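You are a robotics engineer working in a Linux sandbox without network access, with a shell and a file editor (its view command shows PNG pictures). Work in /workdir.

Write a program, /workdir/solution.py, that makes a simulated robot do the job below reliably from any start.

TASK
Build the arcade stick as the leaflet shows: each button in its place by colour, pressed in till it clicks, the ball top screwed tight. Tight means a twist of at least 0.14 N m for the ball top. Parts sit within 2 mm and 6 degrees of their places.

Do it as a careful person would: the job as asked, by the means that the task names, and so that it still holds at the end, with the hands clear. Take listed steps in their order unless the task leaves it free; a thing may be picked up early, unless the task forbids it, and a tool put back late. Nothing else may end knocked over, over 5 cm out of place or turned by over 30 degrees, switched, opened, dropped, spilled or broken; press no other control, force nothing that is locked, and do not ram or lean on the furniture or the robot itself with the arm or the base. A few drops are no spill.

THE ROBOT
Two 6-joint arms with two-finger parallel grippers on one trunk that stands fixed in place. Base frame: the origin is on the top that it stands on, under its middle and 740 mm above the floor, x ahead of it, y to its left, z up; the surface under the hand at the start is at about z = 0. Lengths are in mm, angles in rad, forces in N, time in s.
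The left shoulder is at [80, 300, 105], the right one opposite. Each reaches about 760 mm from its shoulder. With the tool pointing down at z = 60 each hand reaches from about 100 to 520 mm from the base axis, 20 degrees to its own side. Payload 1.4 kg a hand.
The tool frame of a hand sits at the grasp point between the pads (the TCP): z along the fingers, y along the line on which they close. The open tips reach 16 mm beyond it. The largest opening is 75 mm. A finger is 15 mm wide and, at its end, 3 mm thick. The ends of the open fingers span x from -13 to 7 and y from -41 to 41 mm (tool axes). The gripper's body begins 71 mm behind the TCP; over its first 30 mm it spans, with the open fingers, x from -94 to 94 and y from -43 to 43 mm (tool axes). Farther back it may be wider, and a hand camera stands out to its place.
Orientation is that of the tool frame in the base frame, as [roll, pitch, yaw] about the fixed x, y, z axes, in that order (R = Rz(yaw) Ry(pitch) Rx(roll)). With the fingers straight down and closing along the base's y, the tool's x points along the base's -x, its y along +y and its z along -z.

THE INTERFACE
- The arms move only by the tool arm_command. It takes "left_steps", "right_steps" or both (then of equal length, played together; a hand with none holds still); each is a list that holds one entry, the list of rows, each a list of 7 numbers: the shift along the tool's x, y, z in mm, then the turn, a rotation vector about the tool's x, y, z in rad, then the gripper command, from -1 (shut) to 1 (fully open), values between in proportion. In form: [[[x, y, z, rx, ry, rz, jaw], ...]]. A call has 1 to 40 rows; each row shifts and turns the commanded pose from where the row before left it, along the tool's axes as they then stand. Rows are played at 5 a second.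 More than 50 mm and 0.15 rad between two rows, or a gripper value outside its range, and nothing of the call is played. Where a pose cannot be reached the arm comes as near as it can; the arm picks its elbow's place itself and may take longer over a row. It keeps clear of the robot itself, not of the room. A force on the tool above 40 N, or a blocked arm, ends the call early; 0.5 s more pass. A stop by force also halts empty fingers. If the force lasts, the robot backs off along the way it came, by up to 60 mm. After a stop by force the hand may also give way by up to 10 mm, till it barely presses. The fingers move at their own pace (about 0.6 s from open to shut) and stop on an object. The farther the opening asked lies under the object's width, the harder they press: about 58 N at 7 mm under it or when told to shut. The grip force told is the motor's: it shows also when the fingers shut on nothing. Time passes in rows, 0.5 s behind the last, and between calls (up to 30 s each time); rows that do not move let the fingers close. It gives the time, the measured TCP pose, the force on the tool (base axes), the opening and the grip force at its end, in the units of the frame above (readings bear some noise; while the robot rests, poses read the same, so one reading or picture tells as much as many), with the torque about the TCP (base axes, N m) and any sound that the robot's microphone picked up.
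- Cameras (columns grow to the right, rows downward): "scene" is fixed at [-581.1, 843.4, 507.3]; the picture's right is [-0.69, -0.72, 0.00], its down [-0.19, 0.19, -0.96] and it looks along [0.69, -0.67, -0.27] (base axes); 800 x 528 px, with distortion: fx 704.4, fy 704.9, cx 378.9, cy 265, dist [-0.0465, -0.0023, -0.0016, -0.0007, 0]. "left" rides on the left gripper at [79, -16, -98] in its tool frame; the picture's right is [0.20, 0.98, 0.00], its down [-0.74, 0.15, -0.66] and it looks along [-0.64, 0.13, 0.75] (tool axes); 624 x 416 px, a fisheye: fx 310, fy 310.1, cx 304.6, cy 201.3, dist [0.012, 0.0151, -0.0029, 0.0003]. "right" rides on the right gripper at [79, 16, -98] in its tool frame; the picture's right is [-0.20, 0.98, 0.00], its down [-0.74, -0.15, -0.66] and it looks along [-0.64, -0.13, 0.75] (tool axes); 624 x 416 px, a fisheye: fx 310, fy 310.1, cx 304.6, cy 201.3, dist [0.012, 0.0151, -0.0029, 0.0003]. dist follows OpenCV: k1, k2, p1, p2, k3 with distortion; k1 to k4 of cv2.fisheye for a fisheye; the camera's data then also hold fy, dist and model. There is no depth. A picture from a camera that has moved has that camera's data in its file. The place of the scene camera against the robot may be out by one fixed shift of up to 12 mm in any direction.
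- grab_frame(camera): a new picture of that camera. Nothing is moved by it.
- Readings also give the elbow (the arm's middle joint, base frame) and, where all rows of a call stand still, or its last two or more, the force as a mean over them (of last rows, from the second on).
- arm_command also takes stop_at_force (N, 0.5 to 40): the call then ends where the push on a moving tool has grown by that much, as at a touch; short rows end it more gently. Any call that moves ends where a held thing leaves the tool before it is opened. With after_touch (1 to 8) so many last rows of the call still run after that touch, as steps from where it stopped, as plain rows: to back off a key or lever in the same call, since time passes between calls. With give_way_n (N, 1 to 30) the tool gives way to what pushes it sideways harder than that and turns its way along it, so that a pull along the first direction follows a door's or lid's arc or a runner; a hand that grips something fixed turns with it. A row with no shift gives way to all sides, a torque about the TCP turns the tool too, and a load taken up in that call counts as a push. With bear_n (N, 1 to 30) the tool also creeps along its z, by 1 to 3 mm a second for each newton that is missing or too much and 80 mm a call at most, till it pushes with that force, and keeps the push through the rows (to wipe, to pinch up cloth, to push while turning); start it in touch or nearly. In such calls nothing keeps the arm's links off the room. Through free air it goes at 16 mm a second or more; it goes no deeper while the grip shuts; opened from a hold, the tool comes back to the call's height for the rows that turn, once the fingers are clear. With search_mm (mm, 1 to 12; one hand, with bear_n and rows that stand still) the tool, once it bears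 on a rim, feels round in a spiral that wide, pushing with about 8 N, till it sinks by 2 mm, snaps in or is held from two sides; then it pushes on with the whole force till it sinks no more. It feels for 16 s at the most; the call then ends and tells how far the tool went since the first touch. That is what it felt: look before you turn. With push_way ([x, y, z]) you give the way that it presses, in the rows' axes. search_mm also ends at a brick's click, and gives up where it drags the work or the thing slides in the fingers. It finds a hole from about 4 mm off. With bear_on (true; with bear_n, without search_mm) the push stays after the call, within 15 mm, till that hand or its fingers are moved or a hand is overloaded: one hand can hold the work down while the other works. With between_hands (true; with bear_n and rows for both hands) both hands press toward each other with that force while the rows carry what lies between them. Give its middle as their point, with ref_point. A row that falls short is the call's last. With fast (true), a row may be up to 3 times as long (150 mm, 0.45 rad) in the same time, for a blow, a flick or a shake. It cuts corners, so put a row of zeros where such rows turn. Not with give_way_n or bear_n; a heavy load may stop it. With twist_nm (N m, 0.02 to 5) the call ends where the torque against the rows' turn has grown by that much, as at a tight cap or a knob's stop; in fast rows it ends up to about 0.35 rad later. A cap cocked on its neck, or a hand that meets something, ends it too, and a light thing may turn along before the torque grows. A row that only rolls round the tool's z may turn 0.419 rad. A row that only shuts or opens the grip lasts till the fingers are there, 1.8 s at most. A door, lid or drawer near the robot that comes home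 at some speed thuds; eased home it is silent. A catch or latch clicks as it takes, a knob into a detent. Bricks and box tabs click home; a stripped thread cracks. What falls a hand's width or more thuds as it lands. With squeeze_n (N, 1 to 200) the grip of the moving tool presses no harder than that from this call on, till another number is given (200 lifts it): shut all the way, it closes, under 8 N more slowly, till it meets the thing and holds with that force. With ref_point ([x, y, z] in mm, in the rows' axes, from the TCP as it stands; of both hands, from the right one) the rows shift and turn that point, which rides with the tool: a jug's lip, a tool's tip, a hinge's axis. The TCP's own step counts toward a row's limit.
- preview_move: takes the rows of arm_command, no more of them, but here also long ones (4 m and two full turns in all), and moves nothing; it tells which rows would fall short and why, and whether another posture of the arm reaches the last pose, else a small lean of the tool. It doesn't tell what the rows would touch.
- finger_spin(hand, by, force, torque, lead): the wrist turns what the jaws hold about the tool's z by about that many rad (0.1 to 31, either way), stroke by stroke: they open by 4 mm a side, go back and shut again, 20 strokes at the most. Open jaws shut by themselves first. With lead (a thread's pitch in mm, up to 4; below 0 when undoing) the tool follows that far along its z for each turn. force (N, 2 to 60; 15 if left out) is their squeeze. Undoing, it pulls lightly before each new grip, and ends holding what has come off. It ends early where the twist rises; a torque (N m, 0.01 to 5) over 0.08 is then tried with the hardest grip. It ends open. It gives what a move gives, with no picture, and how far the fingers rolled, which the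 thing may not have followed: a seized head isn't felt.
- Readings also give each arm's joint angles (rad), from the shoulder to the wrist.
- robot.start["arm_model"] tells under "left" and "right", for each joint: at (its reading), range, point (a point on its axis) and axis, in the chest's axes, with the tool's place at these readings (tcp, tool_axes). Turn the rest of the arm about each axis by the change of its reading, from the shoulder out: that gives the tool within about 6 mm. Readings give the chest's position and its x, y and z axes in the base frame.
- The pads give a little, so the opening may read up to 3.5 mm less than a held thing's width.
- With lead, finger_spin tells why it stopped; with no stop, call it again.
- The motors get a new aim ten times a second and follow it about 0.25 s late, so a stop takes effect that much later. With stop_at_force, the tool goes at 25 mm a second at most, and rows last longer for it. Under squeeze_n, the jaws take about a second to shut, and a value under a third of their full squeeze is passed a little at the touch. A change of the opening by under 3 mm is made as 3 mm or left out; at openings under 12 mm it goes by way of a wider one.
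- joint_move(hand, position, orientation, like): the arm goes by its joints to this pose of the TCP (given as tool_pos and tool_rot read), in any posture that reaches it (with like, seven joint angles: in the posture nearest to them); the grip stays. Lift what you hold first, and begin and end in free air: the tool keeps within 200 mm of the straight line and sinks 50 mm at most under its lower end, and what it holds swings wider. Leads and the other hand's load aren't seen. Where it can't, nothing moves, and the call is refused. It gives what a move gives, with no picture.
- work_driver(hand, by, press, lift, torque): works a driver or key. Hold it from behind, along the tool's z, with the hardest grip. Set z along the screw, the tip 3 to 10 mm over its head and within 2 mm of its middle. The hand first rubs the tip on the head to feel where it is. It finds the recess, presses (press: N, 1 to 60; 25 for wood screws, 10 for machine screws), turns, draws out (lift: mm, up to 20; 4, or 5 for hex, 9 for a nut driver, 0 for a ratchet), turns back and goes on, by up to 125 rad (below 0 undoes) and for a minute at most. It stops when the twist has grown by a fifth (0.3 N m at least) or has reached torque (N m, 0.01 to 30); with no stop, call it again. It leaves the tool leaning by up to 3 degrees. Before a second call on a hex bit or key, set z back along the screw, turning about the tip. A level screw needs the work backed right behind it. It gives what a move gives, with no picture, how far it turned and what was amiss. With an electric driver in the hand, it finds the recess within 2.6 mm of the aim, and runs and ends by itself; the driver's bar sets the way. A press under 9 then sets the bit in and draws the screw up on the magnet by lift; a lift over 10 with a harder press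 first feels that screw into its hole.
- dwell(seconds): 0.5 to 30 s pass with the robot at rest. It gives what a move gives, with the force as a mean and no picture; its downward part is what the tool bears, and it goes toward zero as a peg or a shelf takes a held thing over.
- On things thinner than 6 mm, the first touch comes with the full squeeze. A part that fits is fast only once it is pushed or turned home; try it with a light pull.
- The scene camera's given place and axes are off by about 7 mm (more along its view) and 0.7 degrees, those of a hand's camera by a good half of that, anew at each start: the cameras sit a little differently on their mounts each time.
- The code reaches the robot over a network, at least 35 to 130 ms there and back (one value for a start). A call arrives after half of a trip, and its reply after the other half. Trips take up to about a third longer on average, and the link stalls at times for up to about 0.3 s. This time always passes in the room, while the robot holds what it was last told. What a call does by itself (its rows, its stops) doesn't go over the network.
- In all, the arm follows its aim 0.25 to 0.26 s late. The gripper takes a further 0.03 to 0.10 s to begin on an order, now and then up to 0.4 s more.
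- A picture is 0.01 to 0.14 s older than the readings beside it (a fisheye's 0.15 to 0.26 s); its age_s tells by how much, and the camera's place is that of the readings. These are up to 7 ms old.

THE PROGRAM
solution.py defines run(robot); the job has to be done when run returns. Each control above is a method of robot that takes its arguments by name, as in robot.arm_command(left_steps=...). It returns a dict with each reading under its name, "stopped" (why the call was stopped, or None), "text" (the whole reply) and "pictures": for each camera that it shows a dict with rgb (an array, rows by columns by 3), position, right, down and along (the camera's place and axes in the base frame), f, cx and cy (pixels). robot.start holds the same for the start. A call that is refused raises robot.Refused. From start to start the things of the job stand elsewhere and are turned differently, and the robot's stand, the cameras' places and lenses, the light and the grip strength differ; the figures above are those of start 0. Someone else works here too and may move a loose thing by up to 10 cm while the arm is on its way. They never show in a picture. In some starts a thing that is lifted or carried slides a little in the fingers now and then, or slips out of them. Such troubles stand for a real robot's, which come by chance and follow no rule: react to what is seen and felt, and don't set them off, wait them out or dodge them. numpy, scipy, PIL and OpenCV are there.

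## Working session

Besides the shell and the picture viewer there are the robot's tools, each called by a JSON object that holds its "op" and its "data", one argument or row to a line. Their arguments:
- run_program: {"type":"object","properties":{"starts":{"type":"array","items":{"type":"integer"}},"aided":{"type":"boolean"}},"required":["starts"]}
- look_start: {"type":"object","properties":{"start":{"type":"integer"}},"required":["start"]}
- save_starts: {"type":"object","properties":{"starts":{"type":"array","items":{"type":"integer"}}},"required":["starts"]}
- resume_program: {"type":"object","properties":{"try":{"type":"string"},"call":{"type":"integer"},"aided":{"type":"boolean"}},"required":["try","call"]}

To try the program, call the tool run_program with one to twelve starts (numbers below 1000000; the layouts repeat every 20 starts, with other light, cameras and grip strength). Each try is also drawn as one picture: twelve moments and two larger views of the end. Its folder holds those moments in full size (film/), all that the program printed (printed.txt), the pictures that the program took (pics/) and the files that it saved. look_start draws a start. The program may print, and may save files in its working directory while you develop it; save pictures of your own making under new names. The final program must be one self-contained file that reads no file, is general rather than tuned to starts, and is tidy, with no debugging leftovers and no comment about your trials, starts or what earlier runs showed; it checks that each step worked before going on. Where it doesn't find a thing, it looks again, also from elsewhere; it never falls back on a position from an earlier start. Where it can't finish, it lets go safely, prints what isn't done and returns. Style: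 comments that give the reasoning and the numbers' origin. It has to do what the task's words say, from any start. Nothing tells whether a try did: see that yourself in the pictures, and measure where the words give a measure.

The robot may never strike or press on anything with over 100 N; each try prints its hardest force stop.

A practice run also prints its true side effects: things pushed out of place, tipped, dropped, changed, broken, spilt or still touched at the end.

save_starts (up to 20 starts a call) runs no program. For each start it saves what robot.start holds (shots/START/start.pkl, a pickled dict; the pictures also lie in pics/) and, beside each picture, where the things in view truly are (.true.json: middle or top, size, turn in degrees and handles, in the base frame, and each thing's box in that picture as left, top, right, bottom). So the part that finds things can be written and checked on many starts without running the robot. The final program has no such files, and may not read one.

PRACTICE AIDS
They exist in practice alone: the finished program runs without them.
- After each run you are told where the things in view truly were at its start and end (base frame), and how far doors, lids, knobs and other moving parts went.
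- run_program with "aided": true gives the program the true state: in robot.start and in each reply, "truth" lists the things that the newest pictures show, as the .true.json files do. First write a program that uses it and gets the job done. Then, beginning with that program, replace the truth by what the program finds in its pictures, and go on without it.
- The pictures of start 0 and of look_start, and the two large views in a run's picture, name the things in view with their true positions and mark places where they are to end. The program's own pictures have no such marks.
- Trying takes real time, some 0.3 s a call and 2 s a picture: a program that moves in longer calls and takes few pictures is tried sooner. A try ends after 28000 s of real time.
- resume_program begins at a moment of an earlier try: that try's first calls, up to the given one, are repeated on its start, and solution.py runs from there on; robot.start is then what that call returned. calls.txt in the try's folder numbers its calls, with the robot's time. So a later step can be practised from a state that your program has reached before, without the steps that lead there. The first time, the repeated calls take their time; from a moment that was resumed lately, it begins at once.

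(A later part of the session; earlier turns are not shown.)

```bash
cd /workdir && cat src/50_shapes.py src/60_bench.py
```

```text
# --------------------------------------------------------------------------------------------------
# The parts. All are turned shapes: a pose's z is the part's axis, its origin the part's middle.
# --------------------------------------------------------------------------------------------------
class Shape:
    """A solid turned from a profile of (radius, height) pairs, listed from the foot up.

    Each of `mouths` is the rim of a bore or groove: its radius, its height and the way (1 is up) it faces.
    The fingers take it `grip` mm above its middle, and their tips reach `overlap` mm beyond that.
    `window` is the radius of a bore so short that one can see through it.
    """

    def __init__(self, profile, mouths, grip, overlap, window=None):
        profile = np.array(profile, float)
        self.mouths, self.grip, self.overlap, self.window = mouths, grip, overlap, window
        self.height, self.radius = profile[-1, 1], profile[:, 0].max()
        self.radii, self.levels = profile[:, 0], profile[:, 1] - self.height / 2
        self.foot = -self.height / 2 * UP
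        slopes = unit(np.diff(profile, axis=0))
        self.normals = np.vstack([[0, -1], slopes[:, ::-1] * [1, -1], [0, 1]])  # of the faces: outward, up

    def holds(self, points, margin=0.0):
        """Which points, in the part's axes, lie inside it (grown by the margin)."""
        radii, levels = norm(points[..., :2], axis=-1), points[..., 2]
        solid = (np.abs(levels) < self.height / 2 + margin) & (radii < np.interp(levels, self.levels, self.radii) + margin)
        return solid & (radii > self.window - margin) if self.window else solid

    def rings(self, count):
        return self.radii[:, None, None] * circle(count) + self.levels[:, None, None] * UP

    def contour(self, eye, outer=False):
        """Points, tangents and outward sides of the edges seen from an eye in the part's axes."""
        out = circle(int(3.5 * self.radius) + 12)
        rings = self.rings(len(out))
        normals = self.normals[:, :1, None] * out + self.normals[:, 1:, None] * UP
        rim = (np.sum(normals[:-1] * (eye - rings), -1) > 0) != (np.sum(normals[1:] * (eye - rings), -1) > 0)
        points, facing = [rings[rim]], [(normals[:-1] + normals[1:])[rim]]
        tangents = [np.broadcast_to(np.cross(UP, out), rings.shape)[rim]]
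        for k, (outward, upward) in enumerate(self.normals[1:-1]):  # where the sight grazes a face
            grazing = (self.radii[k] - upward * (eye[2] - self.levels[k]) / max(outward, 1e-6)) / norm(eye[:2])
            for turn in np.arccos(grazing) * np.array([1, -1]) if abs(grazing) < 1 else ():
                side = level(np.arctan2(eye[1], eye[0]) + turn)
                a, b = self.radii[k:k + 2, None] * side + self.levels[k:k + 2, None] * UP
                line = np.linspace(a, b, 2 * int(norm(b - a) / 1.6 + 0.5) + 1)[1::2]
                points.append(line)
                tangents.append(np.tile(unit(b - a), (len(line), 1)))
                facing.append(np.tile(outward * side + upward * UP, (len(line), 1)))
        for radius, height, way in self.mouths:
            if self.window or (eye[2] - height + self.height / 2) * way > 0.15 * norm(eye):
                points.append(radius * out + (height - self.height / 2) * UP)
                tangents.append(np.cross(UP, out))
                facing.append(-out)
        points, tangents, facing = np.vstack(points), np.vstack(tangents), np.vstack(facing)
        sight = points[:, None] + np.arange(-35 if outer else 1, 36, 1.5)[:, None] * unit(eye - points)[:, None]
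        seen = ~self.holds(sight, -0.15).any(1)
        return points[seen], tangents[seen], facing[seen]

    def foot_depth(self, axis):
        """How far the lowest point lies below the middle, with the axis pointing this way."""
        return np.max(self.radii * norm(axis[:2]) - self.levels * axis[2])


def button_shape(size):
    """A snap-in button for a hole of this radius: lead-in, body, flange and cap, as seen in close-ups."""
    return Shape([(size - 1.85, 0), (size - 0.3, 3.8), (size - 0.3, 24.3), (size + 1.4, 24.31), (size + 1.4, 26.6),
                  (size + 0.3, 27.8), (size - 2.9, 27.81), (size - 2.9, 30.3), (size - 4.1, 31.5), (3, 32.3)],
                 [(size - 2.25, 27.85, 1)], grip=9.5, overlap=8)


def tube_shape(outer, inner, length, **hold):
    return Shape([(outer, 0), (outer, length)], [(inner, length, 1), (inner, 0, -1)], **hold)


BIG_BUTTON, SMALL_BUTTON = button_shape(15.0), button_shape(12.0)
SLEEVE = tube_shape(6.25, 5.8, 25.3, grip=5, overlap=8)
WASHER = tube_shape(18.9, 7.0, 1.6, grip=0, overlap=8, window=7.0)
BALL = Shape([17.35 * np.r_[np.sin(a), 1 - np.cos(a)] for a in np.linspace(0, np.pi, 19)], [], grip=0, overlap=13)

# Directions about 12 degrees apart all over the sphere (a Fibonacci spiral), straight up first.
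RISES = np.linspace(1, -1, 300)
DIRECTIONS = level(2.39996 * np.arange(300)) * np.sqrt(1 - RISES ** 2)[:, None] + RISES[:, None] * UP
# A part at rest stands, lies or is upside down, give or take a lean on the mat's edge.
STANDING, LYING, UPSIDE_DOWN = RISES > 0.87, np.abs(RISES) < 0.25, RISES < -0.87
RESTS = {BIG_BUTTON: STANDING | LYING | UPSIDE_DOWN, SMALL_BUTTON: STANDING | LYING | UPSIDE_DOWN,
         SLEEVE: (RISES == 1) | LYING & (RISES > 0), WASHER: STANDING, BALL: RISES == 1}


# The bounds of a colour's hue (degrees), saturation and brightness.
Tone = namedtuple("Tone", "hue saturation brightness", defaults=[(0.3, 9)])
ANY_HUE, GREENS, BLUES = (0, 360), (100, 195), (190, 245)
GREY = (0, 0.15)  # a camera's colour cast stays under this saturation, and the palest green of the table over it


def tinted(view, tones):
    """The pixels that have one of these colours."""
    hue, saturation, brightness = view.tones
    return np.any([((hue - tone.hue[0]) % 360 <= tone.hue[1] - tone.hue[0])
                   & (tone.saturation[0] <= saturation) & (saturation <= tone.saturation[1])
                   & (tone.brightness[0] <= brightness) & (brightness <= tone.brightness[1])
                   for tone in tones], 0).astype(np.uint8)


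class Kind:
    """A kind of part: its shape and its colours."""

    def __init__(self, name, shape, *tones):
        self.name, self.shape, self.tones = name, shape, tones
        self.coloured, self.black = tones[0].saturation != GREY, tones[0].brightness[0] == 0
        self.squeeze = 20 if shape in (SLEEVE, WASHER) else 200  # N: these two are thin
        # Its pose when it is offered to its seat. The washer is tipped; it passes the sleeve at up to 0.36 rad.
        self.offered = frame(rot(-0.25 * Y * (shape is WASHER))) @ frame(place=-shape.foot)

    def contrast(self, inside, outside):
        """High across an edge that has this kind's colour inside and the grey panel or its print outside."""
        if self.coloured:
            way = np.cos(np.radians(np.mean(self.tones[0].hue) - np.array([0, 120, 240])))
        else:
            way = np.full(3, -1 if self.black else 1)
        return differing(inside, outside) * ((inside - outside) @ way > 0)

    def mask(self, view):
        return tinted(view, self.tones)


TEAL = Kind("teal button", BIG_BUTTON, Tone((168, 194), (0.45, 1)))
YELLOW = Kind("yellow button", BIG_BUTTON, Tone((38, 68), (0.45, 1)))
RED = Kind("red button", BIG_BUTTON, Tone((-20, 12), (0.45, 1)))
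PURPLE = Kind("purple button", BIG_BUTTON, Tone((246, 300), (0.3, 1)))
BALL_TOP = Kind("ball top", BALL, Tone((13, 37), (0.5, 1)))
# The colourless parts mirror the blue of the mat where they stand on it.
WHITE = Kind("white button", SMALL_BUTTON, Tone(ANY_HUE, GREY, (0.7, 9)), Tone(BLUES, (0, 0.3), (0.7, 9)))
SHAFT_SLEEVE = Kind("shaft sleeve", SLEEVE, Tone(ANY_HUE, GREY, (0, 0.7)), Tone(BLUES, (0, 0.5), (0, 0.7)))
DUST_WASHER = Kind("dust washer", WASHER, Tone(ANY_HUE, GREY, (0, 1)), Tone(BLUES, (0, 0.3), (0, 1)))
KINDS = [TEAL, YELLOW, RED, PURPLE, BALL_TOP, DUST_WASHER, WHITE, SHAFT_SLEEVE]


class Sighting:
    """The pose of a part at rest on `floor` that best explains the edges round a rough place in one picture.

    Every way to rest is tried at every shift up to `play` cells across the view, and the best few are refined.
    `colour` and `hidden` mark the pixels that have the part's colour and those where something is in front of it.
    `match` tells how much of its outline and of its colour is there: about 1.6 for the real thing.
    """

    def __init__(self, view, shape, colour, hidden, place, floor, play):
        self.view, self.shape, self.hidden = view, shape, hidden
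        eye, middle = view.pose[:3, 3], view.project(place)
        self.scale = view.focal[0] / norm(place - eye)  # px a mm
        poses = [inv(view.pose) @ frame(tilt_to(axis), view.on_level(middle, floor + self.shape.foot_depth(axis)))
                 for axis in DIRECTIONS[RESTS[self.shape]]]
        best = max(map(self.refine, self.search(poses, middle, play)), key=lambda fit: fit.score)
        pose = view.pose @ best.pose

        inside = silhouette(view, apply(pose, self.shape.rings(16)))
        around = cv2.dilate(inside, np.ones((11, 11))) > cv2.dilate(inside, np.ones((5, 5)))
        fill, spill = (cv2.mean(colour, np.uint8(zone > hidden))[0] for zone in (inside, around))
        outline = Fit(view, lambda placed: self.edges(placed, outer=True), best.pose, [0.3] * 3 + [0.01] * 3, (2,))
        self.match = outline.share + fill - spill

        # Its size tells the distance to a quarter pixel of its radius if the whole outline is seen. The floor
        # tells it to about 1.5 mm, unless the part rests on something else.
        axis = pose[:3, 2]
        height = min(map(self.shape.foot_depth, (axis, UP if abs(axis[2]) > 0.7 else X)))
        change = view.on_level(view.project(pose[:3, 3]), floor + height) - pose[:3, 3]
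        doubt = norm(place - eye) * 0.25 / (self.scale * self.shape.radius * max(outline.share, 0.1) ** 2)
        self.pose = shifted(pose, change * doubt ** 2 / (doubt ** 2 + 1.5 ** 2 + 0.05 * change @ change))

    def edges(self, pose, outer=False):
        points, tangents, facing = self.shape.contour(inv(pose)[:3, 3], outer)
        pixels = self.view.lens(apply(pose, points))
        use = self.view.inside(pixels) & ~covered(self.hidden, pixels)
        return points[use], tangents[use], facing[use], differing

    def search(self, poses, middle, play):
        """The best few of the poses, each shifted to where its outline lies on the most edges."""
        view, half = self.view, play + 32
        cell = max(self.scale * self.shape.radius / 16, 1.0)
        span = np.arange(-half, half + 1) * cell
        grid = middle + np.stack(np.meshgrid(span, span), -1)
        patch = sample(cv2.GaussianBlur(view.rgb, (0, 0), 0.4 * cell), grid)
        down, right = np.gradient(patch, axis=(0, 1))
        slopes = np.array([norm(right * c + down * s, axis=-1) for c, s, _ in circle(24)[:12]])
        slopes = np.maximum(slopes - np.roll(slopes, 6, 0), 0)
        gain = slopes / (slopes + 8) - 0.3
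        windows = np.lib.stride_tricks.sliding_window_view(gain, (2 * play + 1,) * 2, (1, 2))
        ranked = []
        for pose in poses:
            points, tangents, _, _ = self.edges(pose)
            pixels = view.lens(apply(pose, points))
            along = view.lens(apply(pose, points + 0.1 * tangents)) - pixels
            bins = np.round(np.arctan2(along[:, 1], along[:, 0]) * 12 / np.pi + 6).astype(int) % 12
            columns, rows = np.clip(np.round((pixels - middle) / cell).astype(int) + 32, 0, 64).T
            scores = windows[bins, rows, columns].sum(0)
            shift = (np.array(cv2.minMaxLoc(scores)[3]) - play) * cell
            ray = view.rays(middle + shift) @ view.pose[:3, :3]
            ranked.append((scores.max(), frame(rot(np.cross(unit(pose[:3, 3]), ray))) @ pose))
        best = []
        for _, pose in sorted(ranked, key=lambda entry: -entry[0]):
            if len(best) < 4 and all(angle_between(pose[:3, 2], other[:3, 2]) > 0.3 for other in best):
                best.append(pose)
        return best

    def refine(self, pose):
        fit = Fit(self.view, self.edges, pose, [4, 4, 4, 0.15, 0.15, 0.01], (5, 4, 3, 2, 2, 2))
        tilt = angle_between((self.view.pose @ fit.pose)[:3, 2], UP)
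        fit.score = fit.found * (1 - 0.4 / max(fit.share, 0.01)) - 10 * np.sin(2 * tilt) ** 2  # few parts lean
        return fit


def cap_seen(view, kind, pose):
    """Whether a button's cap shows its colour and its edges where they would be at this pose."""
    top, hidden = -kind.shape.foot, finger_mask(view)

    def edges(placed):
        points, tangents, facing = kind.shape.contour(inv(placed)[:3, 3])
        use = (points[:, 2] > top[2] - 7) & ~covered(hidden, view.lens(apply(placed, points)))
        return points[use], tangents[use], facing[use], differing

    coloured = covered(kind.mask(view), view.project(apply(pose, top - 2 * UP + 7 * circle(24))))
    fit = Fit(view, edges, inv(view.pose) @ pose, [0.5] * 3 + [0.01] * 3, (3, 2, 2))
    return coloured.mean() > 0.4 and fit.share > 0.5  # a third of the edges are found on anything


def outline_fit(view, kind, pose, spread, reaches, contrast=None, starts=()):
    """Fit a part's outer outline near a pose in tool axes, which may be off by `spread` mm along its own axes.

    The fit is also begun from each of `starts`, steps from that pose, in case the part has moved farther.
    """
    mount = inv(view.tool) @ view.pose
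    # A finger hides something of what lies between the pads only from a camera that is on its outer side.
    hidden = finger_mask(view, 1, [np.sign(mount[1, 3])] if abs(mount[1, 3]) > view.opening / 2 + 5 else [])

    def edges(placed):
        points, tangents, facing = kind.shape.contour(inv(placed)[:3, 3], outer=True)
        use = ~covered(hidden, view.lens(apply(placed, points)))
        use &= np.abs(apply(mount @ placed, points)[:, 1]) < view.opening / 2  # the rest sinks into the pads
        return points[use], tangents[use], facing[use], contrast or kind.contrast

    # The washer is held at two points of its rim, and swings about the line between them.
    guess, swing = inv(mount) @ pose, (0.03, 0.3, 0.003) if kind.shape is WASHER else (0.003,) * 3
    fits = [Fit(view, edges, guess, [*spread, *swing], reaches, guess @ twist(step)) for step in (np.zeros(6), *starts)]
    fit = max(fits, key=lambda fit: fit.share + 0.2 * (fit is fits[0]))
    fit.held = mount @ fit.pose
    return fit
# --------------------------------------------------------------------------------------------------
# The bench: where the loose parts lie, and what the hands have to keep clear of
# --------------------------------------------------------------------------------------------------
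# The kit's mat lies centred under the case. Sizes as measured on plan views.
MAT_HALF, MAT_HEIGHT = np.array([140.0, 320.0]), 4.0
PEGS, PEG_HEIGHT = np.array([[-50.0, 190, 0], [20, -190, 0]]), 13.0    # for the sleeve and the ball
RACK, RACK_HEIGHT = np.array([-105.0, 220, 0]), 11.0                   # two ribs that bear the washer
SHAFT_HEIGHT = 35.0                                                    # over the panel
ARM_FOOT, FOOT_PLATE_HALF = np.array([60.0, 300.0]), (42, 110)         # of either arm, in the base frame
LEAFLET_HALF_WIDTH, LEAFLET_HALF_DEPTH, LEAFLET_LEAN = 210.0, 96.0, 0.35  # it stands like a tent


def bare(view):
    """The pixels that show the green table or the blue mat."""
    ground = tinted(view, [Tone(GREENS, (GREY[1], 1), (0, 9)), Tone(BLUES, (0.3, 1), (0, 9))])
    return (ground > TEAL.mask(view) | SHAFT_SLEEVE.mask(view)).astype(np.uint8)


def gap(*excesses):
    """The signed distance from a body, given how far a point lies beyond each of its faces."""
    excess = np.stack(np.broadcast_arrays(*excesses))
    return norm(np.maximum(excess, 0), axis=0) + np.minimum(excess.max(0), 0)


class Part:
    """A loose part: its pose, the height it rests on, and the view that shows it best."""

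    def __init__(self, kind, place, floor, view, doubt):
        self.kind, self.pose, self.floor, self.view, self.doubt = kind, frame(place=place), floor, view, doubt
        self.match = None  # of its sighting, once it is measured

    @property
    def place(self):
        return self.pose[:3, 3]

    @property
    def sure(self):
        """Shadows and corners may look like a colourless part, but not like a washer that barely shows on the panel."""
        faint = self.kind is DUST_WASHER and self.floor == PANEL_HEIGHT
        return self.match > (0.9 if self.kind.coloured or faint else 1.2)


class Bench:
    def __init__(self):
        self.case, self.parts = Case(), []
        self.leaflet = None                  # its axes start in the middle of its front foot
        self.table = None                    # its middle and half size; there may be a wall at any side
        self.clutter = np.zeros((0, 3))      # points on things that are no part of the job
        self.spots = np.zeros((0, 3))        # flat places to set a part down on
        self.ball_axis = UP                  # the ball top comes with its bore down

    def floor(self, points):
        """The height of the panel, mat or table under the points."""
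        off = np.abs(apply(inv(self.case.pose), points)[..., :2])
        return np.select([np.all(off < PANEL_HALF, -1), np.all(off < MAT_HALF, -1)], [PANEL_HEIGHT, MAT_HEIGHT])

    def support(self, place, shape):
        """The height that a part rests on beside the case; over the mat's edge it leans, and sinks by degrees."""
        beyond = np.max(np.abs(apply(inv(self.case.pose), place)[:2]) - MAT_HALF)
        return np.interp(beyond, [-2, shape.radius - 3, shape.radius], [MAT_HEIGHT, MAT_HEIGHT / 2, 0])

    def on_panel(self, view, kind):
        """The pixels that have a kind's colour and stand out from the panel."""
        face = silhouette(view, apply(self.case.pose, OUTLINE[0])) > finger_mask(view)
        if not kind.black or not face.any():
            return kind.mask(view)
        # The washer is only a fifth darker than the panel, whose own brightness varies by more than that.
        blue = cv2.GaussianBlur(view.rgb[..., 2], (0, 0), 1)
        usual = cv2.medianBlur(np.uint8(np.where(face, blue, np.median(blue[face]))), 91)
        return kind.mask(view) & (blue < 0.9 * usual)

    def blobs(self, view, lost):
        """Patches with a part's colour and about its size that lie on the table, the mat or the panel.

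        The case is black, grey and white, so of the colourless kinds only a `lost` one is looked for on it.
        """
        hidden, ground, eye = finger_mask(view), bare(view), view.pose[:3, 3]
        top = OUTLINE[0] + 3 * OUTLINE[1]
        box = silhouette(view, apply(self.case.pose, [top, top - (PANEL_HEIGHT - MAT_HEIGHT) * UP]))
        face = silhouette(view, apply(self.case.pose, top - 5 * OUTLINE[1]))
        face -= face & silhouette(view, apply(self.case.pose, SHAFT + 8 * circle(8) + [[0 * UP], [SHAFT_HEIGHT * UP]]))
        for kind in KINDS:
            mask = kind.mask(view) if kind.coloured else kind.mask(view) > box
            mask = np.uint8((mask | face & self.on_panel(view, kind) if kind is lost else mask) > hidden)
            mask = cv2.morphologyEx(mask, cv2.MORPH_OPEN, cv2.getStructuringElement(cv2.MORPH_ELLIPSE, (5, 5)))
            for outline in cv2.findContours(mask, cv2.RETR_EXTERNAL, cv2.CHAIN_APPROX_NONE)[0]:
                outline = outline[:, 0]
                middle = outline.mean(0)
                floor = float(self.floor(view.on_level(middle, PANEL_HEIGHT)))
                if floor < PANEL_HEIGHT:
                    floor = self.support(view.on_level(middle, (MAT_HEIGHT + kind.shape.height) / 2), kind.shape)
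                if kind is DUST_WASHER and norm((view.on_level(middle, RACK_HEIGHT) - apply(self.case.pose, RACK))[:2]) < 12:
                    floor = RACK_HEIGHT
                place = view.on_level(middle, floor + kind.shape.height / 2)
                distance = norm(place - eye)
                across = (view.rays(outline) @ tilt_to(eye - place))[:, :2] * distance
                # Blur takes a pixel or two off each side of a patch.
                width, length = np.sort(cv2.minAreaRect(across.astype(np.float32))[1]) + 3 * distance / view.focal[0]
                if not (distance < 480 and 1.2 < width / kind.shape.radius < 3.6
                        and 1.5 * kind.shape.radius < length < 1.5 * np.hypot(2 * kind.shape.radius, kind.shape.height)):
                    continue
                around = outline + 4 * unit(outline - middle)
                cut_off = np.mean(covered(hidden, around) | ~view.inside(around))
                if floor == PANEL_HEIGHT:
                    seats = apply(self.case.pose, HOLES[list(self.case.filled)])
                    loose = np.all(norm(seats - view.on_level(middle, PANEL_HEIGHT + 4), axis=1) > 12)
                else:
                    loose = np.mean(covered(ground, around)) > 0.25
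                plate = np.all(np.abs(np.abs(place[:2]) - ARM_FOOT) < FOOT_PLATE_HALF)
                if loose and cut_off < (0.35 if kind.coloured else 0.1) and self.inset(place) > 12 and not plate:
                    yield Part(kind, place, floor, view, distance * (1 + 4 * cut_off))

    def notice(self, view, lost=None):
        """Bring the list of loose parts up to date with a picture."""
        ground = bare(view)

        def gone(part):
            pixels = view.project(part.place + np.vstack([4 * circle(4), 11 * circle(10)]))
            return norm(part.place - view.pose[:3, 3]) < 400 and np.all(view.inside(pixels) & covered(ground, pixels))

        def ghost(part):
            """The dark or pale side of another part, which lies on the same line of sight."""
            sight = unit(part.place - part.view.pose[:3, 3])
            return not part.kind.coloured and any(
                norm(np.cross(other.place - part.place, sight)) < other.kind.shape.radius + 3
                for other in self.parts if KINDS.index(other.kind) < KINDS.index(part.kind))

        self.parts = [part for part in self.parts if not gone(part)]
        for blob in self.blobs(view, lost):
            same = [part for part in self.parts if part.kind is blob.kind and norm(part.place - blob.place) < 25]
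            if all(blob.doubt < 0.9 * part.doubt for part in same) and not ghost(blob):
                if blob.kind.coloured or self.measure(blob):
                    self.parts = [part for part in self.parts if part not in same] + [blob]
        self.parts = [part for part in self.parts if not ghost(part)]

    def map_out(self, views):
        """Find the leaflet, other things and the free places in a plan view made of all the pictures."""
        shown, free, pale, gaudy = np.zeros((4, *PLAN.shape[:2]), np.float32)
        for view in views:
            pixels = view.project(PLAN)
            seen = view.inside(pixels) & ~covered(finger_mask(view), pixels) & (norm(PLAN - view.pose[:3, 3], axis=-1) < 520)
            _, saturation, brightness = view.tones
            shown += seen
            free += seen & covered(bare(view), pixels)
            pale += seen & covered((saturation < 0.25) & (brightness > 0.8) & (bare(view) == 0), pixels)
            gaudy += seen & covered((saturation > 0.4) & (bare(view) == 0), pixels)
        free, pale, gaudy = np.array([free, pale, gaudy]) / np.maximum(shown, 1)

        # The leaflet's foot is a line with paper behind it, and bare table before it and beyond its ends.
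        patch = PLAN[:60, :200] - PLAN[30, 100]
        guesses = []
        for turn in np.radians(np.arange(-14, 15)):
            x, y, _ = np.moveaxis(patch @ rot(turn * UP), -1, 0)
            paper = (x >= 0) & (np.abs(y) < LEAFLET_HALF_WIDTH)
            pattern = (2.0 * paper - 1) * (np.abs(x) < 12) * (np.abs(y) < LEAFLET_HALF_WIDTH + 30)
            _, score, _, (j, i) = cv2.minMaxLoc(cv2.matchTemplate(pale - free, pattern.astype(np.float32), cv2.TM_CCORR))
            guesses.append((score, turn, i, j))
        _, turn, i, j = max(guesses)
        self.leaflet = frame(rot(turn * UP), PLAN[i + 30, j + 100])

        def wide(cells, radius):
            return cv2.distanceTransform(cells.astype(np.uint8), cv2.DIST_L2, 3) * PLAN_CELL > radius

        self.clutter = PLAN[::8, ::8][~wide(~wide(gaudy > 0.7, 24), 24)[::8, ::8]]
        floors = self.floor(PLAN)
        flat = wide((free > 0.3) & (floors == 0), 32) | wide((free > 0.3) & (floors == MAT_HEIGHT), 32)
        self.spots = (PLAN + floors[..., None] * UP)[::12, ::12][flat[::12, ::12]]
        table = PLAN[wide(free > 0.5, 10)][:, :2]
        self.table = (table.max(0) + table.min(0)) / 2, np.ptp(table, axis=0) / 2 + 10

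    def measure(self, part, play=24):
        """Find how a part lies from its outline in its view; tells whether it was there."""
        view, hidden = part.view, finger_mask(part.view)
        if part.floor < PANEL_HEIGHT:
            colour, hidden = part.kind.mask(view), hidden | silhouette(view, apply(self.case.pose, OUTLINE[0]))
        else:
            colour = self.on_panel(view, part.kind)
        sighting = Sighting(view, part.kind.shape, colour, hidden, part.place, part.floor, play)
        part.match = sighting.match
        if part.sure:
            axis = self.ball_axis if part.kind is BALL_TOP else sighting.pose[:3, 2]
            # The least true lean, on the mat's edge, is 7 degrees, and the sleeve would topple there.
            upright = angle_between(axis, UP) < (0.5 if part.kind is SHAFT_SLEEVE else 0.09)
            part.pose = frame(tilt_to(UP if upright else axis), sighting.pose[:3, 3])
        return part.sure

    def inset(self, points):
        """How far each point lies inside the table's far edge and its sides."""
        middle, half = self.table
        return np.minimum(middle[0] + half[0] - points[..., 0], half[1] - np.abs(points[..., 1] - middle[1]))

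    def clearance(self, points, skip=None):
        """How far each point is from the nearest thing that stands about, but for what is at the place `skip`."""
        kit = self.case.pose
        # Upright cylinders as x, y, radius and top: first the camera pole and the arms' feet.
        posts = [(0, 0, 50, 900), (*ARM_FOOT, 68, 200), (*ARM_FOOT * [1, -1], 68, 200),
                 (*apply(kit, RACK)[:2], 16, RACK_HEIGHT), (*apply(kit, SHAFT)[:2], 10, PANEL_HEIGHT + SHAFT_HEIGHT)]
        posts += [(*peg[:2], 4, PEG_HEIGHT) for peg in apply(kit, PEGS)]
        posts += [(*point[:2], 14, 45) for point in self.clutter]
        posts += [(*part.place[:2], max(part.kind.shape.radius, 10) + 2, part.floor + part.kind.shape.height + 2)
                  for part in self.parts]
        posts = np.array([post for post in posts if skip is None or norm(post[:2] - skip[:2]) > 12])
        apart = norm(points[..., None, :2] - posts[:, :2], axis=-1)
        x, y, z = np.moveaxis(apply(inv(self.leaflet), points), -1, 0)
        face = (np.abs(x - LEAFLET_HALF_DEPTH) - LEAFLET_HALF_DEPTH) * np.cos(LEAFLET_LEAN) + z * np.sin(LEAFLET_LEAN)
        return np.min([gap(apart - posts[:, 2], points[..., 2:] - posts[:, 3]).min(-1),
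                       gap(face, np.abs(y) - LEAFLET_HALF_WIDTH), self.inset(points)], 0)

    def headroom(self, points):
        """How far each point is from the table, the mat and the case."""
        x, y, _ = np.moveaxis(np.abs(apply(inv(self.case.pose), points)), -1, 0)
        z = points[..., 2]
        return np.min([z, gap(x - MAT_HALF[0], y - MAT_HALF[1], z - MAT_HEIGHT),
                       gap(x - PANEL_HALF[0], y - PANEL_HALF[1], z - PANEL_HEIGHT)], 0)
```

```bash
cd /workdir && cat w/sh.sh; cat runs/018_start112/printed.txt | head -30; W=150 sh w/sh.sh 018_start112 "STEP" 45
```

```text
# sh.sh RUN FROM-pattern NLINES
sed -n "/${2:-case}/,\$p" /workdir/runs/$1/dev.txt | sed "s/^\[\([0-9]*\) [0-9]*s\]/\1/; s/np.float64//g; s/  */ /g; s/\.0\([],]\)/\1/g; s/, / /g; s/-0\([] ]\)/0\1/g" | cut -c1-${W:-170} | head -${3:-40}
white button: the panel is not to be seen
purple button: it is not seen in its place
purple button: it is never where it was last seen
The arcade stick is built.
```

```bash
cd /workdir && cat src/40_case.py src/20_view.py
```

```text
# --------------------------------------------------------------------------------------------------
# The case. Its printed panel is the target by which the arms are calibrated and steered.
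# --------------------------------------------------------------------------------------------------
# Case axes: origin in the middle of the panel's face, x away from the player, y to the player's left.
# All sizes were measured on rectified pictures of the kit.
PANEL_HEIGHT = 56.0
PANEL_HALF = np.array([95.0, 145.0])
HOLES = np.array([[66, 22, 0], [66, -16, 0],                                     # small ones
                  [4, 4, 0], [17, -33, 0], [17, -70, 0], [10, -107, 0],          # far row from the left
                  [-37, 4, 0], [-24, -33, 0], [-24, -70, 0], [-31, -107, 0]], float)  # near row
HOLE_RADII = np.array([12.0] * 2 + [15.0] * 8)
RING_WIDTH = 3.2  # the white ring printed round each hole
SHAFT = np.array([-4.0, 88.0, 0.0])
SHAFT_RING = (25.0, 27.3)
WHITE_STRIPE = np.array([[-75.3, 140, 0], [-75.3, 61.5, 0], [-84.7, 26.7, 0], [-84.7, -125, 0]], float)
STRIPE_WIDTH = 3.2
PLAN_CELL = 2.5  # mm a pixel in plan views, which cover all that the arms reach
PLAN = np.stack(np.meshgrid(np.arange(0, 720, PLAN_CELL), np.arange(-680, 680, PLAN_CELL), 0, indexing="ij"), -1)[:, :, 0]


def panel_print():
    """Points, tangents and bright sides of the white print's edges, and the hole that each one rims."""
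    points, facing, rim_of = [], [], []
    rings = [(hole, r, r + RING_WIDTH, 28) for hole, r in zip(HOLES, HOLE_RADII)] + [(SHAFT, *SHAFT_RING, 48)]
    for k, (centre, inner, outer, count) in enumerate(rings):
        points += [centre + inner * circle(count), centre + outer * circle(count)]
        facing += [circle(count), -circle(count)]
        rim_of += [k] * count + [-1] * count
    for a, b in zip(WHITE_STRIPE, WHITE_STRIPE[1:]):
        middle = np.linspace(a, b, int(norm(b - a) / 5))[1:-1]
        for side in np.cross(unit(b - a), UP) * [[1], [-1]]:
            points.append(middle - side * STRIPE_WIDTH / 2)
            facing.append(np.tile(side, (len(middle), 1)))
            rim_of += [-1] * len(middle)
    return np.vstack(points), np.vstack(facing), np.array(rim_of)


def panel_outline():
    """Points along the panel's four sides, short of the rounded corners, and their outward directions."""
    points, facing = [], []
    for out in np.round(circle(4)):
        along = np.cross(UP, out)
        half = np.abs(along[:2]) @ PANEL_HALF - 12
        for offset in np.arange(-half, half, 6.0):
            points.append(out * np.r_[PANEL_HALF, 0] + offset * along)
            facing.append(out)
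    return np.array(points), np.array(facing)


def ring_patterns():
    """The rings as thin bright ridges in a plan view, at every five degrees of the case's turn."""
    span = np.arange(-140, 140.1, PLAN_CELL)
    patch = np.stack(np.meshgrid(span, span, indexing="ij"), -1)
    for turn in np.radians(np.arange(-180, 180, 5)):
        pattern = np.zeros(patch.shape[:2], np.float32)
        for centre, radius in zip([*HOLES, SHAFT], [*(HOLE_RADII + RING_WIDTH / 2), np.mean(SHAFT_RING)]):
            off = (norm(patch - (rot(turn * UP) @ centre)[:2], axis=-1) - radius) / 3.5
            pattern += (1 - off ** 2) * np.exp(-off ** 2 / 2)
        yield turn, pattern


PRINT, OUTLINE, RING_PATTERNS = panel_print(), panel_outline(), list(ring_patterns())


def finger_mask(view, grow=3, sides=(1, -1)):
    """The pixels that the hand's own fingers and body cover."""
    mask = np.zeros(view.rgb.shape[:2], np.uint8)
    for sign in sides:
        corners = apply(view.tool, (np.vstack([FINGER, [5.5, 3.4, -58.6]]) + view.opening / 2 * Y) * [1, sign, 1])
        for face in ([0, 1, 2, 3, 6], [3, 4, 5, 6]):
            ring = np.vstack([np.linspace(corners[a], corners[b], 6) for a, b in zip(face, np.roll(face, -1))])
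            cv2.fillPoly(mask, [np.round(view.project(ring)).astype(np.int32)], 1)
        roots = view.project(corners[[0, 5, 6]])
        feet = np.vstack([roots + [-25, 110], roots + [25, 110]])
        cv2.fillConvexPoly(mask, cv2.convexHull(np.vstack([roots, feet]).astype(np.int32)), 1)
    mask[int(view.project(apply(view.tool, [-67, 0, -53]))[1]):] = 1
    return cv2.dilate(mask, np.ones((2 * grow + 1,) * 2, np.uint8))


def silhouette(view, points):
    """The pixels that a convex body with these points on it covers."""
    hull = cv2.convexHull(np.round(view.project(np.reshape(points, (-1, 3)))).astype(np.int32))
    return cv2.fillConvexPoly(np.zeros(view.rgb.shape[:2], np.uint8), hull, 1)


def covered(mask, pixels):
    cells = np.clip(np.round(pixels).astype(int), 0, np.array(mask.shape[::-1]) - 1)
    return mask[cells[..., 1], cells[..., 0]] > 0


class Case:
    def __init__(self):
        self.pose = None
        self.filled = set()  # holes that have a button in them

    def fit(self, view, pose, spread, reaches, hidden=None):
        """Fit the panel, taken to lie at `pose`; the result's `tool` is where the tool then truly is."""
        mask = finger_mask(view) if hidden is None else hidden
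        # The arm errs mostly by a turn about its fingertips, so the fit turns about them too.
        pivot = apply(inv(pose), view.tool[:3, 3])

        def edges(placed):
            eye = inv(placed)[:3, 3] + pivot
            points, facing, rim_of = PRINT
            keep = ~np.isin(rim_of, list(self.filled))
            for k in self.filled:  # a seated button stands 7 mm proud and hides what lies behind it
                for height in (3, 7):
                    passing = points + (eye - points) * height / eye[2]
                    keep &= norm((passing - HOLES[k])[:, :2], axis=1) > HOLE_RADII[k] + 4.5 - height * 0.8
            # Only a side that faces away from the camera shows the panel's own edge against the table.
            far = np.sum((OUTLINE[0] - eye) * OUTLINE[1], 1) > 20
            printed = np.arange(keep.sum() + far.sum()) < keep.sum()
            points = np.vstack([points[keep], OUTLINE[0][far]]) - pivot
            facing = np.vstack([facing[keep], OUTLINE[1][far]])
            pixels = view.lens(apply(placed, points))
            wide = norm(view.lens(apply(placed, points + facing)) - pixels, axis=1) > 0.55
            use = view.inside(pixels) & ~covered(mask, pixels) & (wide | ~printed)
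            return (points[use], np.cross(facing[use], UP), facing[use],
                    lambda a, b: np.where(printed[use, None], whiter(a, b), brighter(a, b)))

        fit = Fit(view, edges, inv(view.pose) @ pose @ frame(place=pivot), spread, reaches)
        fit.case = view.pose @ fit.pose @ frame(place=-pivot)
        fit.tool = pose @ inv(fit.case) @ view.tool
        return fit

    def follow(self, view, pose, tilt, hidden=None):
        """Fit the panel where it is expected, give or take some mm and this tilt; returns a good fit, or None."""
        fit = self.fit(view, pose, [6, 6, 6, tilt, tilt, 0.03], (12, 10, 8, 6, 4, 3, 2, 2), hidden)
        return fit if fit.found > 80 and fit.share > 0.55 else None

    def search(self, view):
        """Look for the pattern of rings anywhere and at any turn; returns a good fit, or None."""
        grid = PLAN[:, 80:-80] + PANEL_HEIGHT * UP
        pivot = frame(place=view.tool[:3, 3])
        for lean in (0, 0.05, -0.05, 0.1, -0.1):  # an uncalibrated camera's nod stretches the plan view
            nod = pivot @ frame(rot(lean * view.pose[:3, 0])) @ inv(pivot)
            pixels = view.project(apply(nod, grid))
            plan = sample(np.log(view.rgb.min(2) + 15), pixels)
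            plan = ((plan - cv2.GaussianBlur(plan, (0, 0), 3)) * view.inside(pixels)).astype(np.float32)
            guesses = []
            for turn, pattern in RING_PATTERNS:
                _, score, _, (j, i) = cv2.minMaxLoc(cv2.matchTemplate(plan, pattern, cv2.TM_CCORR))
                guesses.append((score, turn, *grid[i + len(pattern) // 2, j + len(pattern) // 2, :2]))
            fits = [self.fit(view, nod @ frame(rot(turn * UP), [x, y, PANEL_HEIGHT]), [15] * 3 + [0.08] * 3,
                             (10, 10, 8, 6, 4, 3, 2, 2)) for _, turn, x, y in sorted(guesses)[-3:]]
            best = max(fits, key=lambda fit: fit.found)
            if best.found > 150 and best.share > 0.7:
                return best
        return None


def calibrate(arms, case, sightings):
    """Fit the arms' errors and the case's place to the tool poses seen against the panel.

    Each sighting holds an arm, its motor angles, the tool's pose in case axes and that pose's covariance.
    """
    # What the errors may be: the task tells of 2 to 6 degrees, which lie mostly in the light wrist joints.
    spread = np.r_[0.012, 0.015, 0.025, 0.05, 0.05, 0.05, 1e-6, 0.001, 0.003, 0.005, 0.015, 0.005,
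                   8, 5, 3, 0.008, 0.015, 1e-6]
    prior = np.r_[np.tile(1 / spread, len(arms)), 0, 0, 0]
    heading = np.arctan2(case.pose[1, 0], case.pose[0, 0])
    values = np.r_[np.concatenate([arm.errors for arm in arms]), case.pose[:2, 3], heading]

    def case_pose(v):
        return frame(rot(v[-1] * UP), [v[-3], v[-2], PANEL_HEIGHT])

    for _ in range(4):
        normal, pull = np.diag(prior ** 2), prior ** 2 * values
        for arm, motors, seen, covariance in sightings:
            own = np.r_[18 * arms.index(arm) + np.arange(18), -3, -2, -1]

            def miss(v):
                return step_between(case_pose(v) @ seen, arm.true_tool(motors, v[:18]))

            now = miss(values[own])
            slope = np.stack([miss(values[own] + d) - now for d in 1e-5 * np.eye(21)], 1) / 1e-5
            # Play in the joints and the readings' noise add about 0.7 mm and 0.15 degrees to each sighting.
            weight = inv(covariance + np.diag(np.r_[[0.7] * 3, [0.0026] * 3] ** 2))
            normal[np.ix_(own, own)] += slope.T @ weight @ slope
            pull[own] += slope.T @ weight @ now
        values = values - np.linalg.solve(normal, pull)
    for k, arm in enumerate(arms):
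        arm.errors = values[18 * k:18 * k + 18]
    case.pose = case_pose(values)
# --------------------------------------------------------------------------------------------------
# Pictures, and the fit of known edges to them
# --------------------------------------------------------------------------------------------------
GAMMA = 2.2


class View:
    """A hand camera's fisheye picture. `pose` is the camera's pose in the base frame."""

    def __init__(self, picture, opening):
        self.light = cv2.GaussianBlur((np.asarray(picture["rgb"], np.float32) / 255) ** GAMMA, (0, 0), 0.7)
        self.rgb = 255 * self.light ** (1 / GAMMA)
        self.focal = np.array([picture["f"], picture.get("fy", picture["f"])], float)
        self.centre = np.array([picture["cx"], picture["cy"]], float)
        self.bending = np.r_[np.asarray(picture["dist"], float)[3::-1], 1.0]
        self.size = np.array(self.rgb.shape[1::-1])
        self.opening = opening
        hue, saturation, value = cv2.split(cv2.cvtColor(self.rgb, cv2.COLOR_RGB2HSV))
        # Saturation is damped in the dark, where it is mostly grain. Brightness is told against that of
        # the picture's coloured parts, the table and the mat, so that the exposure drops out.
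        saturation *= value / np.maximum(value, 80)
        self.tones = hue, saturation, value / np.median(np.r_[self.rgb[..., 1][saturation > 0.25], 100])
        self.pose = self.tool = np.eye(4)

    def place(self, tool, mount):
        self.tool, self.pose = tool, tool @ mount
        return self

    def lens(self, points):
        """Pixels of points given in the camera's axes."""
        off = np.maximum(np.hypot(points[..., 0], points[..., 1]), 1e-9)
        angle = np.arctan2(off, points[..., 2])
        bent = angle * np.polyval(self.bending, np.minimum(angle, 1.5) ** 2)
        return points[..., :2] * (bent / off)[..., None] * self.focal + self.centre

    def project(self, points):
        return self.lens(apply(inv(self.pose), points))

    def rays(self, pixels):
        flat = (np.asarray(pixels, float) - self.centre) / self.focal
        angle = bent = norm(flat, axis=-1, keepdims=True)
        for _ in range(5):
            angle = bent / np.polyval(self.bending, angle ** 2)
        return np.concatenate([unit(flat) * np.sin(angle), np.cos(angle)], -1) @ self.pose[:3, :3].T

    def on_level(self, pixels, height):
        """Where the pixels' rays meet a level plane; very far away for rays that do not fall."""
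        rays = self.rays(pixels)
        return self.pose[:3, 3] + rays * (height - self.pose[2, 3]) / np.minimum(rays[..., 2:], -1e-3)

    def inside(self, pixels, border=3):
        return np.all((pixels >= border) & (pixels < self.size - 1 - border), -1)


def sample(image, pixels):
    pixels = np.asarray(pixels, np.float32)
    return cv2.remap(image, pixels[..., 0], pixels[..., 1], cv2.INTER_CUBIC, borderMode=cv2.BORDER_REPLICATE)


def brighter(before, after):
    return after.max(-1) - before.max(-1)


def whiter(before, after):
    return after.min(-1) - before.min(-1)


def differing(before, after):
    return norm(after - before, axis=-1)


def find_edges(view, pixels, normals, reach, contrast):
    """How far along each normal the best edge lies (px), and its contrast; nearer edges are preferred."""
    offsets, rows = np.arange(-reach - 2.5, reach + 2.51, 0.5), np.arange(len(pixels))
    light = np.maximum(sample(view.light, pixels[:, None] + offsets[None, :, None] * normals[:, None]), 0)
    colours, steps, offsets = 255 * light ** (1 / GAMMA), light[:, 4:] - light[:, :-4], offsets[2:-2]
    strength = contrast(colours[:, :-4], colours[:, 4:])
    rough = 3 + np.argmax((strength * (1 - 0.5 * (offsets / reach) ** 2))[:, 3:-3], 1)
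    # The lens blurs light, not grey levels, in which bright things look half a pixel too large.
    rise = np.sum(steps * steps[rows, rough][:, None], -1)
    best = rough - 2 + np.argmax(rise[rows[:, None], rough[:, None] + np.arange(-2, 3)], 1)
    low, peak, high = (rise[rows, best + k] for k in (-1, 0, 1))
    vertex = np.clip(0.5 * (low - high) / np.minimum(low - 2 * peak + high, -1e-12), -1, 1)
    return offsets[best] + 0.5 * vertex, strength[rows, rough]


class Fit:
    """Fits the pose of a rigid thing, in the camera's axes, to the edges of one picture.

    edges(pose) gives, in the thing's own axes, the points of its visible edges, their tangents and
    the side that they face, and the contrast function that is high across them. `spread` tells how far
    (mm and rad, along the guess's axes) the pose may lie from the guess; `reaches` are the search
    lengths (px) of the rounds.
    """
    LEAST_CONTRAST = 10  # grey levels over two pixels, about three times the cameras' grain
    EDGE_ERROR = 0.8     # px; more than one edge's scatter, since neighbouring edges err together

    def __init__(self, view, edges, guess, spread, reaches, start=None):
        self.pose = guess if start is None else start
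        self.found, self.share = 0, 0.0
        prior = np.diag(np.asarray(spread, float) ** -2)
        self.knowledge = np.zeros((6, 6))
        for reach in reaches:
            points, tangents, facing, contrast = edges(self.pose)
            if len(points) < 8:
                self.found, self.share = 0, 0.0
                return
            pixels = view.lens(apply(self.pose, points))
            normals = unit(view.lens(apply(self.pose, points + 0.05 * tangents)) - pixels)[:, ::-1] * [-1, 1]
            outward = view.lens(apply(self.pose, points + 0.05 * facing)) - pixels
            normals *= np.sign(np.sum(normals * outward, 1))[:, None]
            offsets, strength = find_edges(view, pixels, normals, reach, contrast)
            seen = pixels + offsets[:, None] * normals
            usable = (strength > self.LEAST_CONTRAST) & view.inside(pixels)

            def misses(pose):
                return np.sum((view.lens(apply(pose, points)) - seen) * normals, 1)

            for _ in range(3):
                miss = misses(self.pose)
                slope = np.stack([misses(self.pose @ twist(d)) - miss for d in 1e-4 * np.eye(6)], 1) / 1e-4
                weight = usable / (1 + (miss / (0.3 * reach)) ** 2) ** 2 / self.EDGE_ERROR ** 2
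                self.knowledge = slope.T @ (slope * weight[:, None])
                pull = slope.T @ (weight * miss) + prior @ step_between(guess, self.pose)
                self.pose = self.pose @ twist(-np.linalg.solve(self.knowledge + prior, pull))
            self.found = int(np.sum(usable & (np.abs(misses(self.pose)) < 1)))
            self.share = self.found / max(np.sum(view.inside(pixels)), 1)
```

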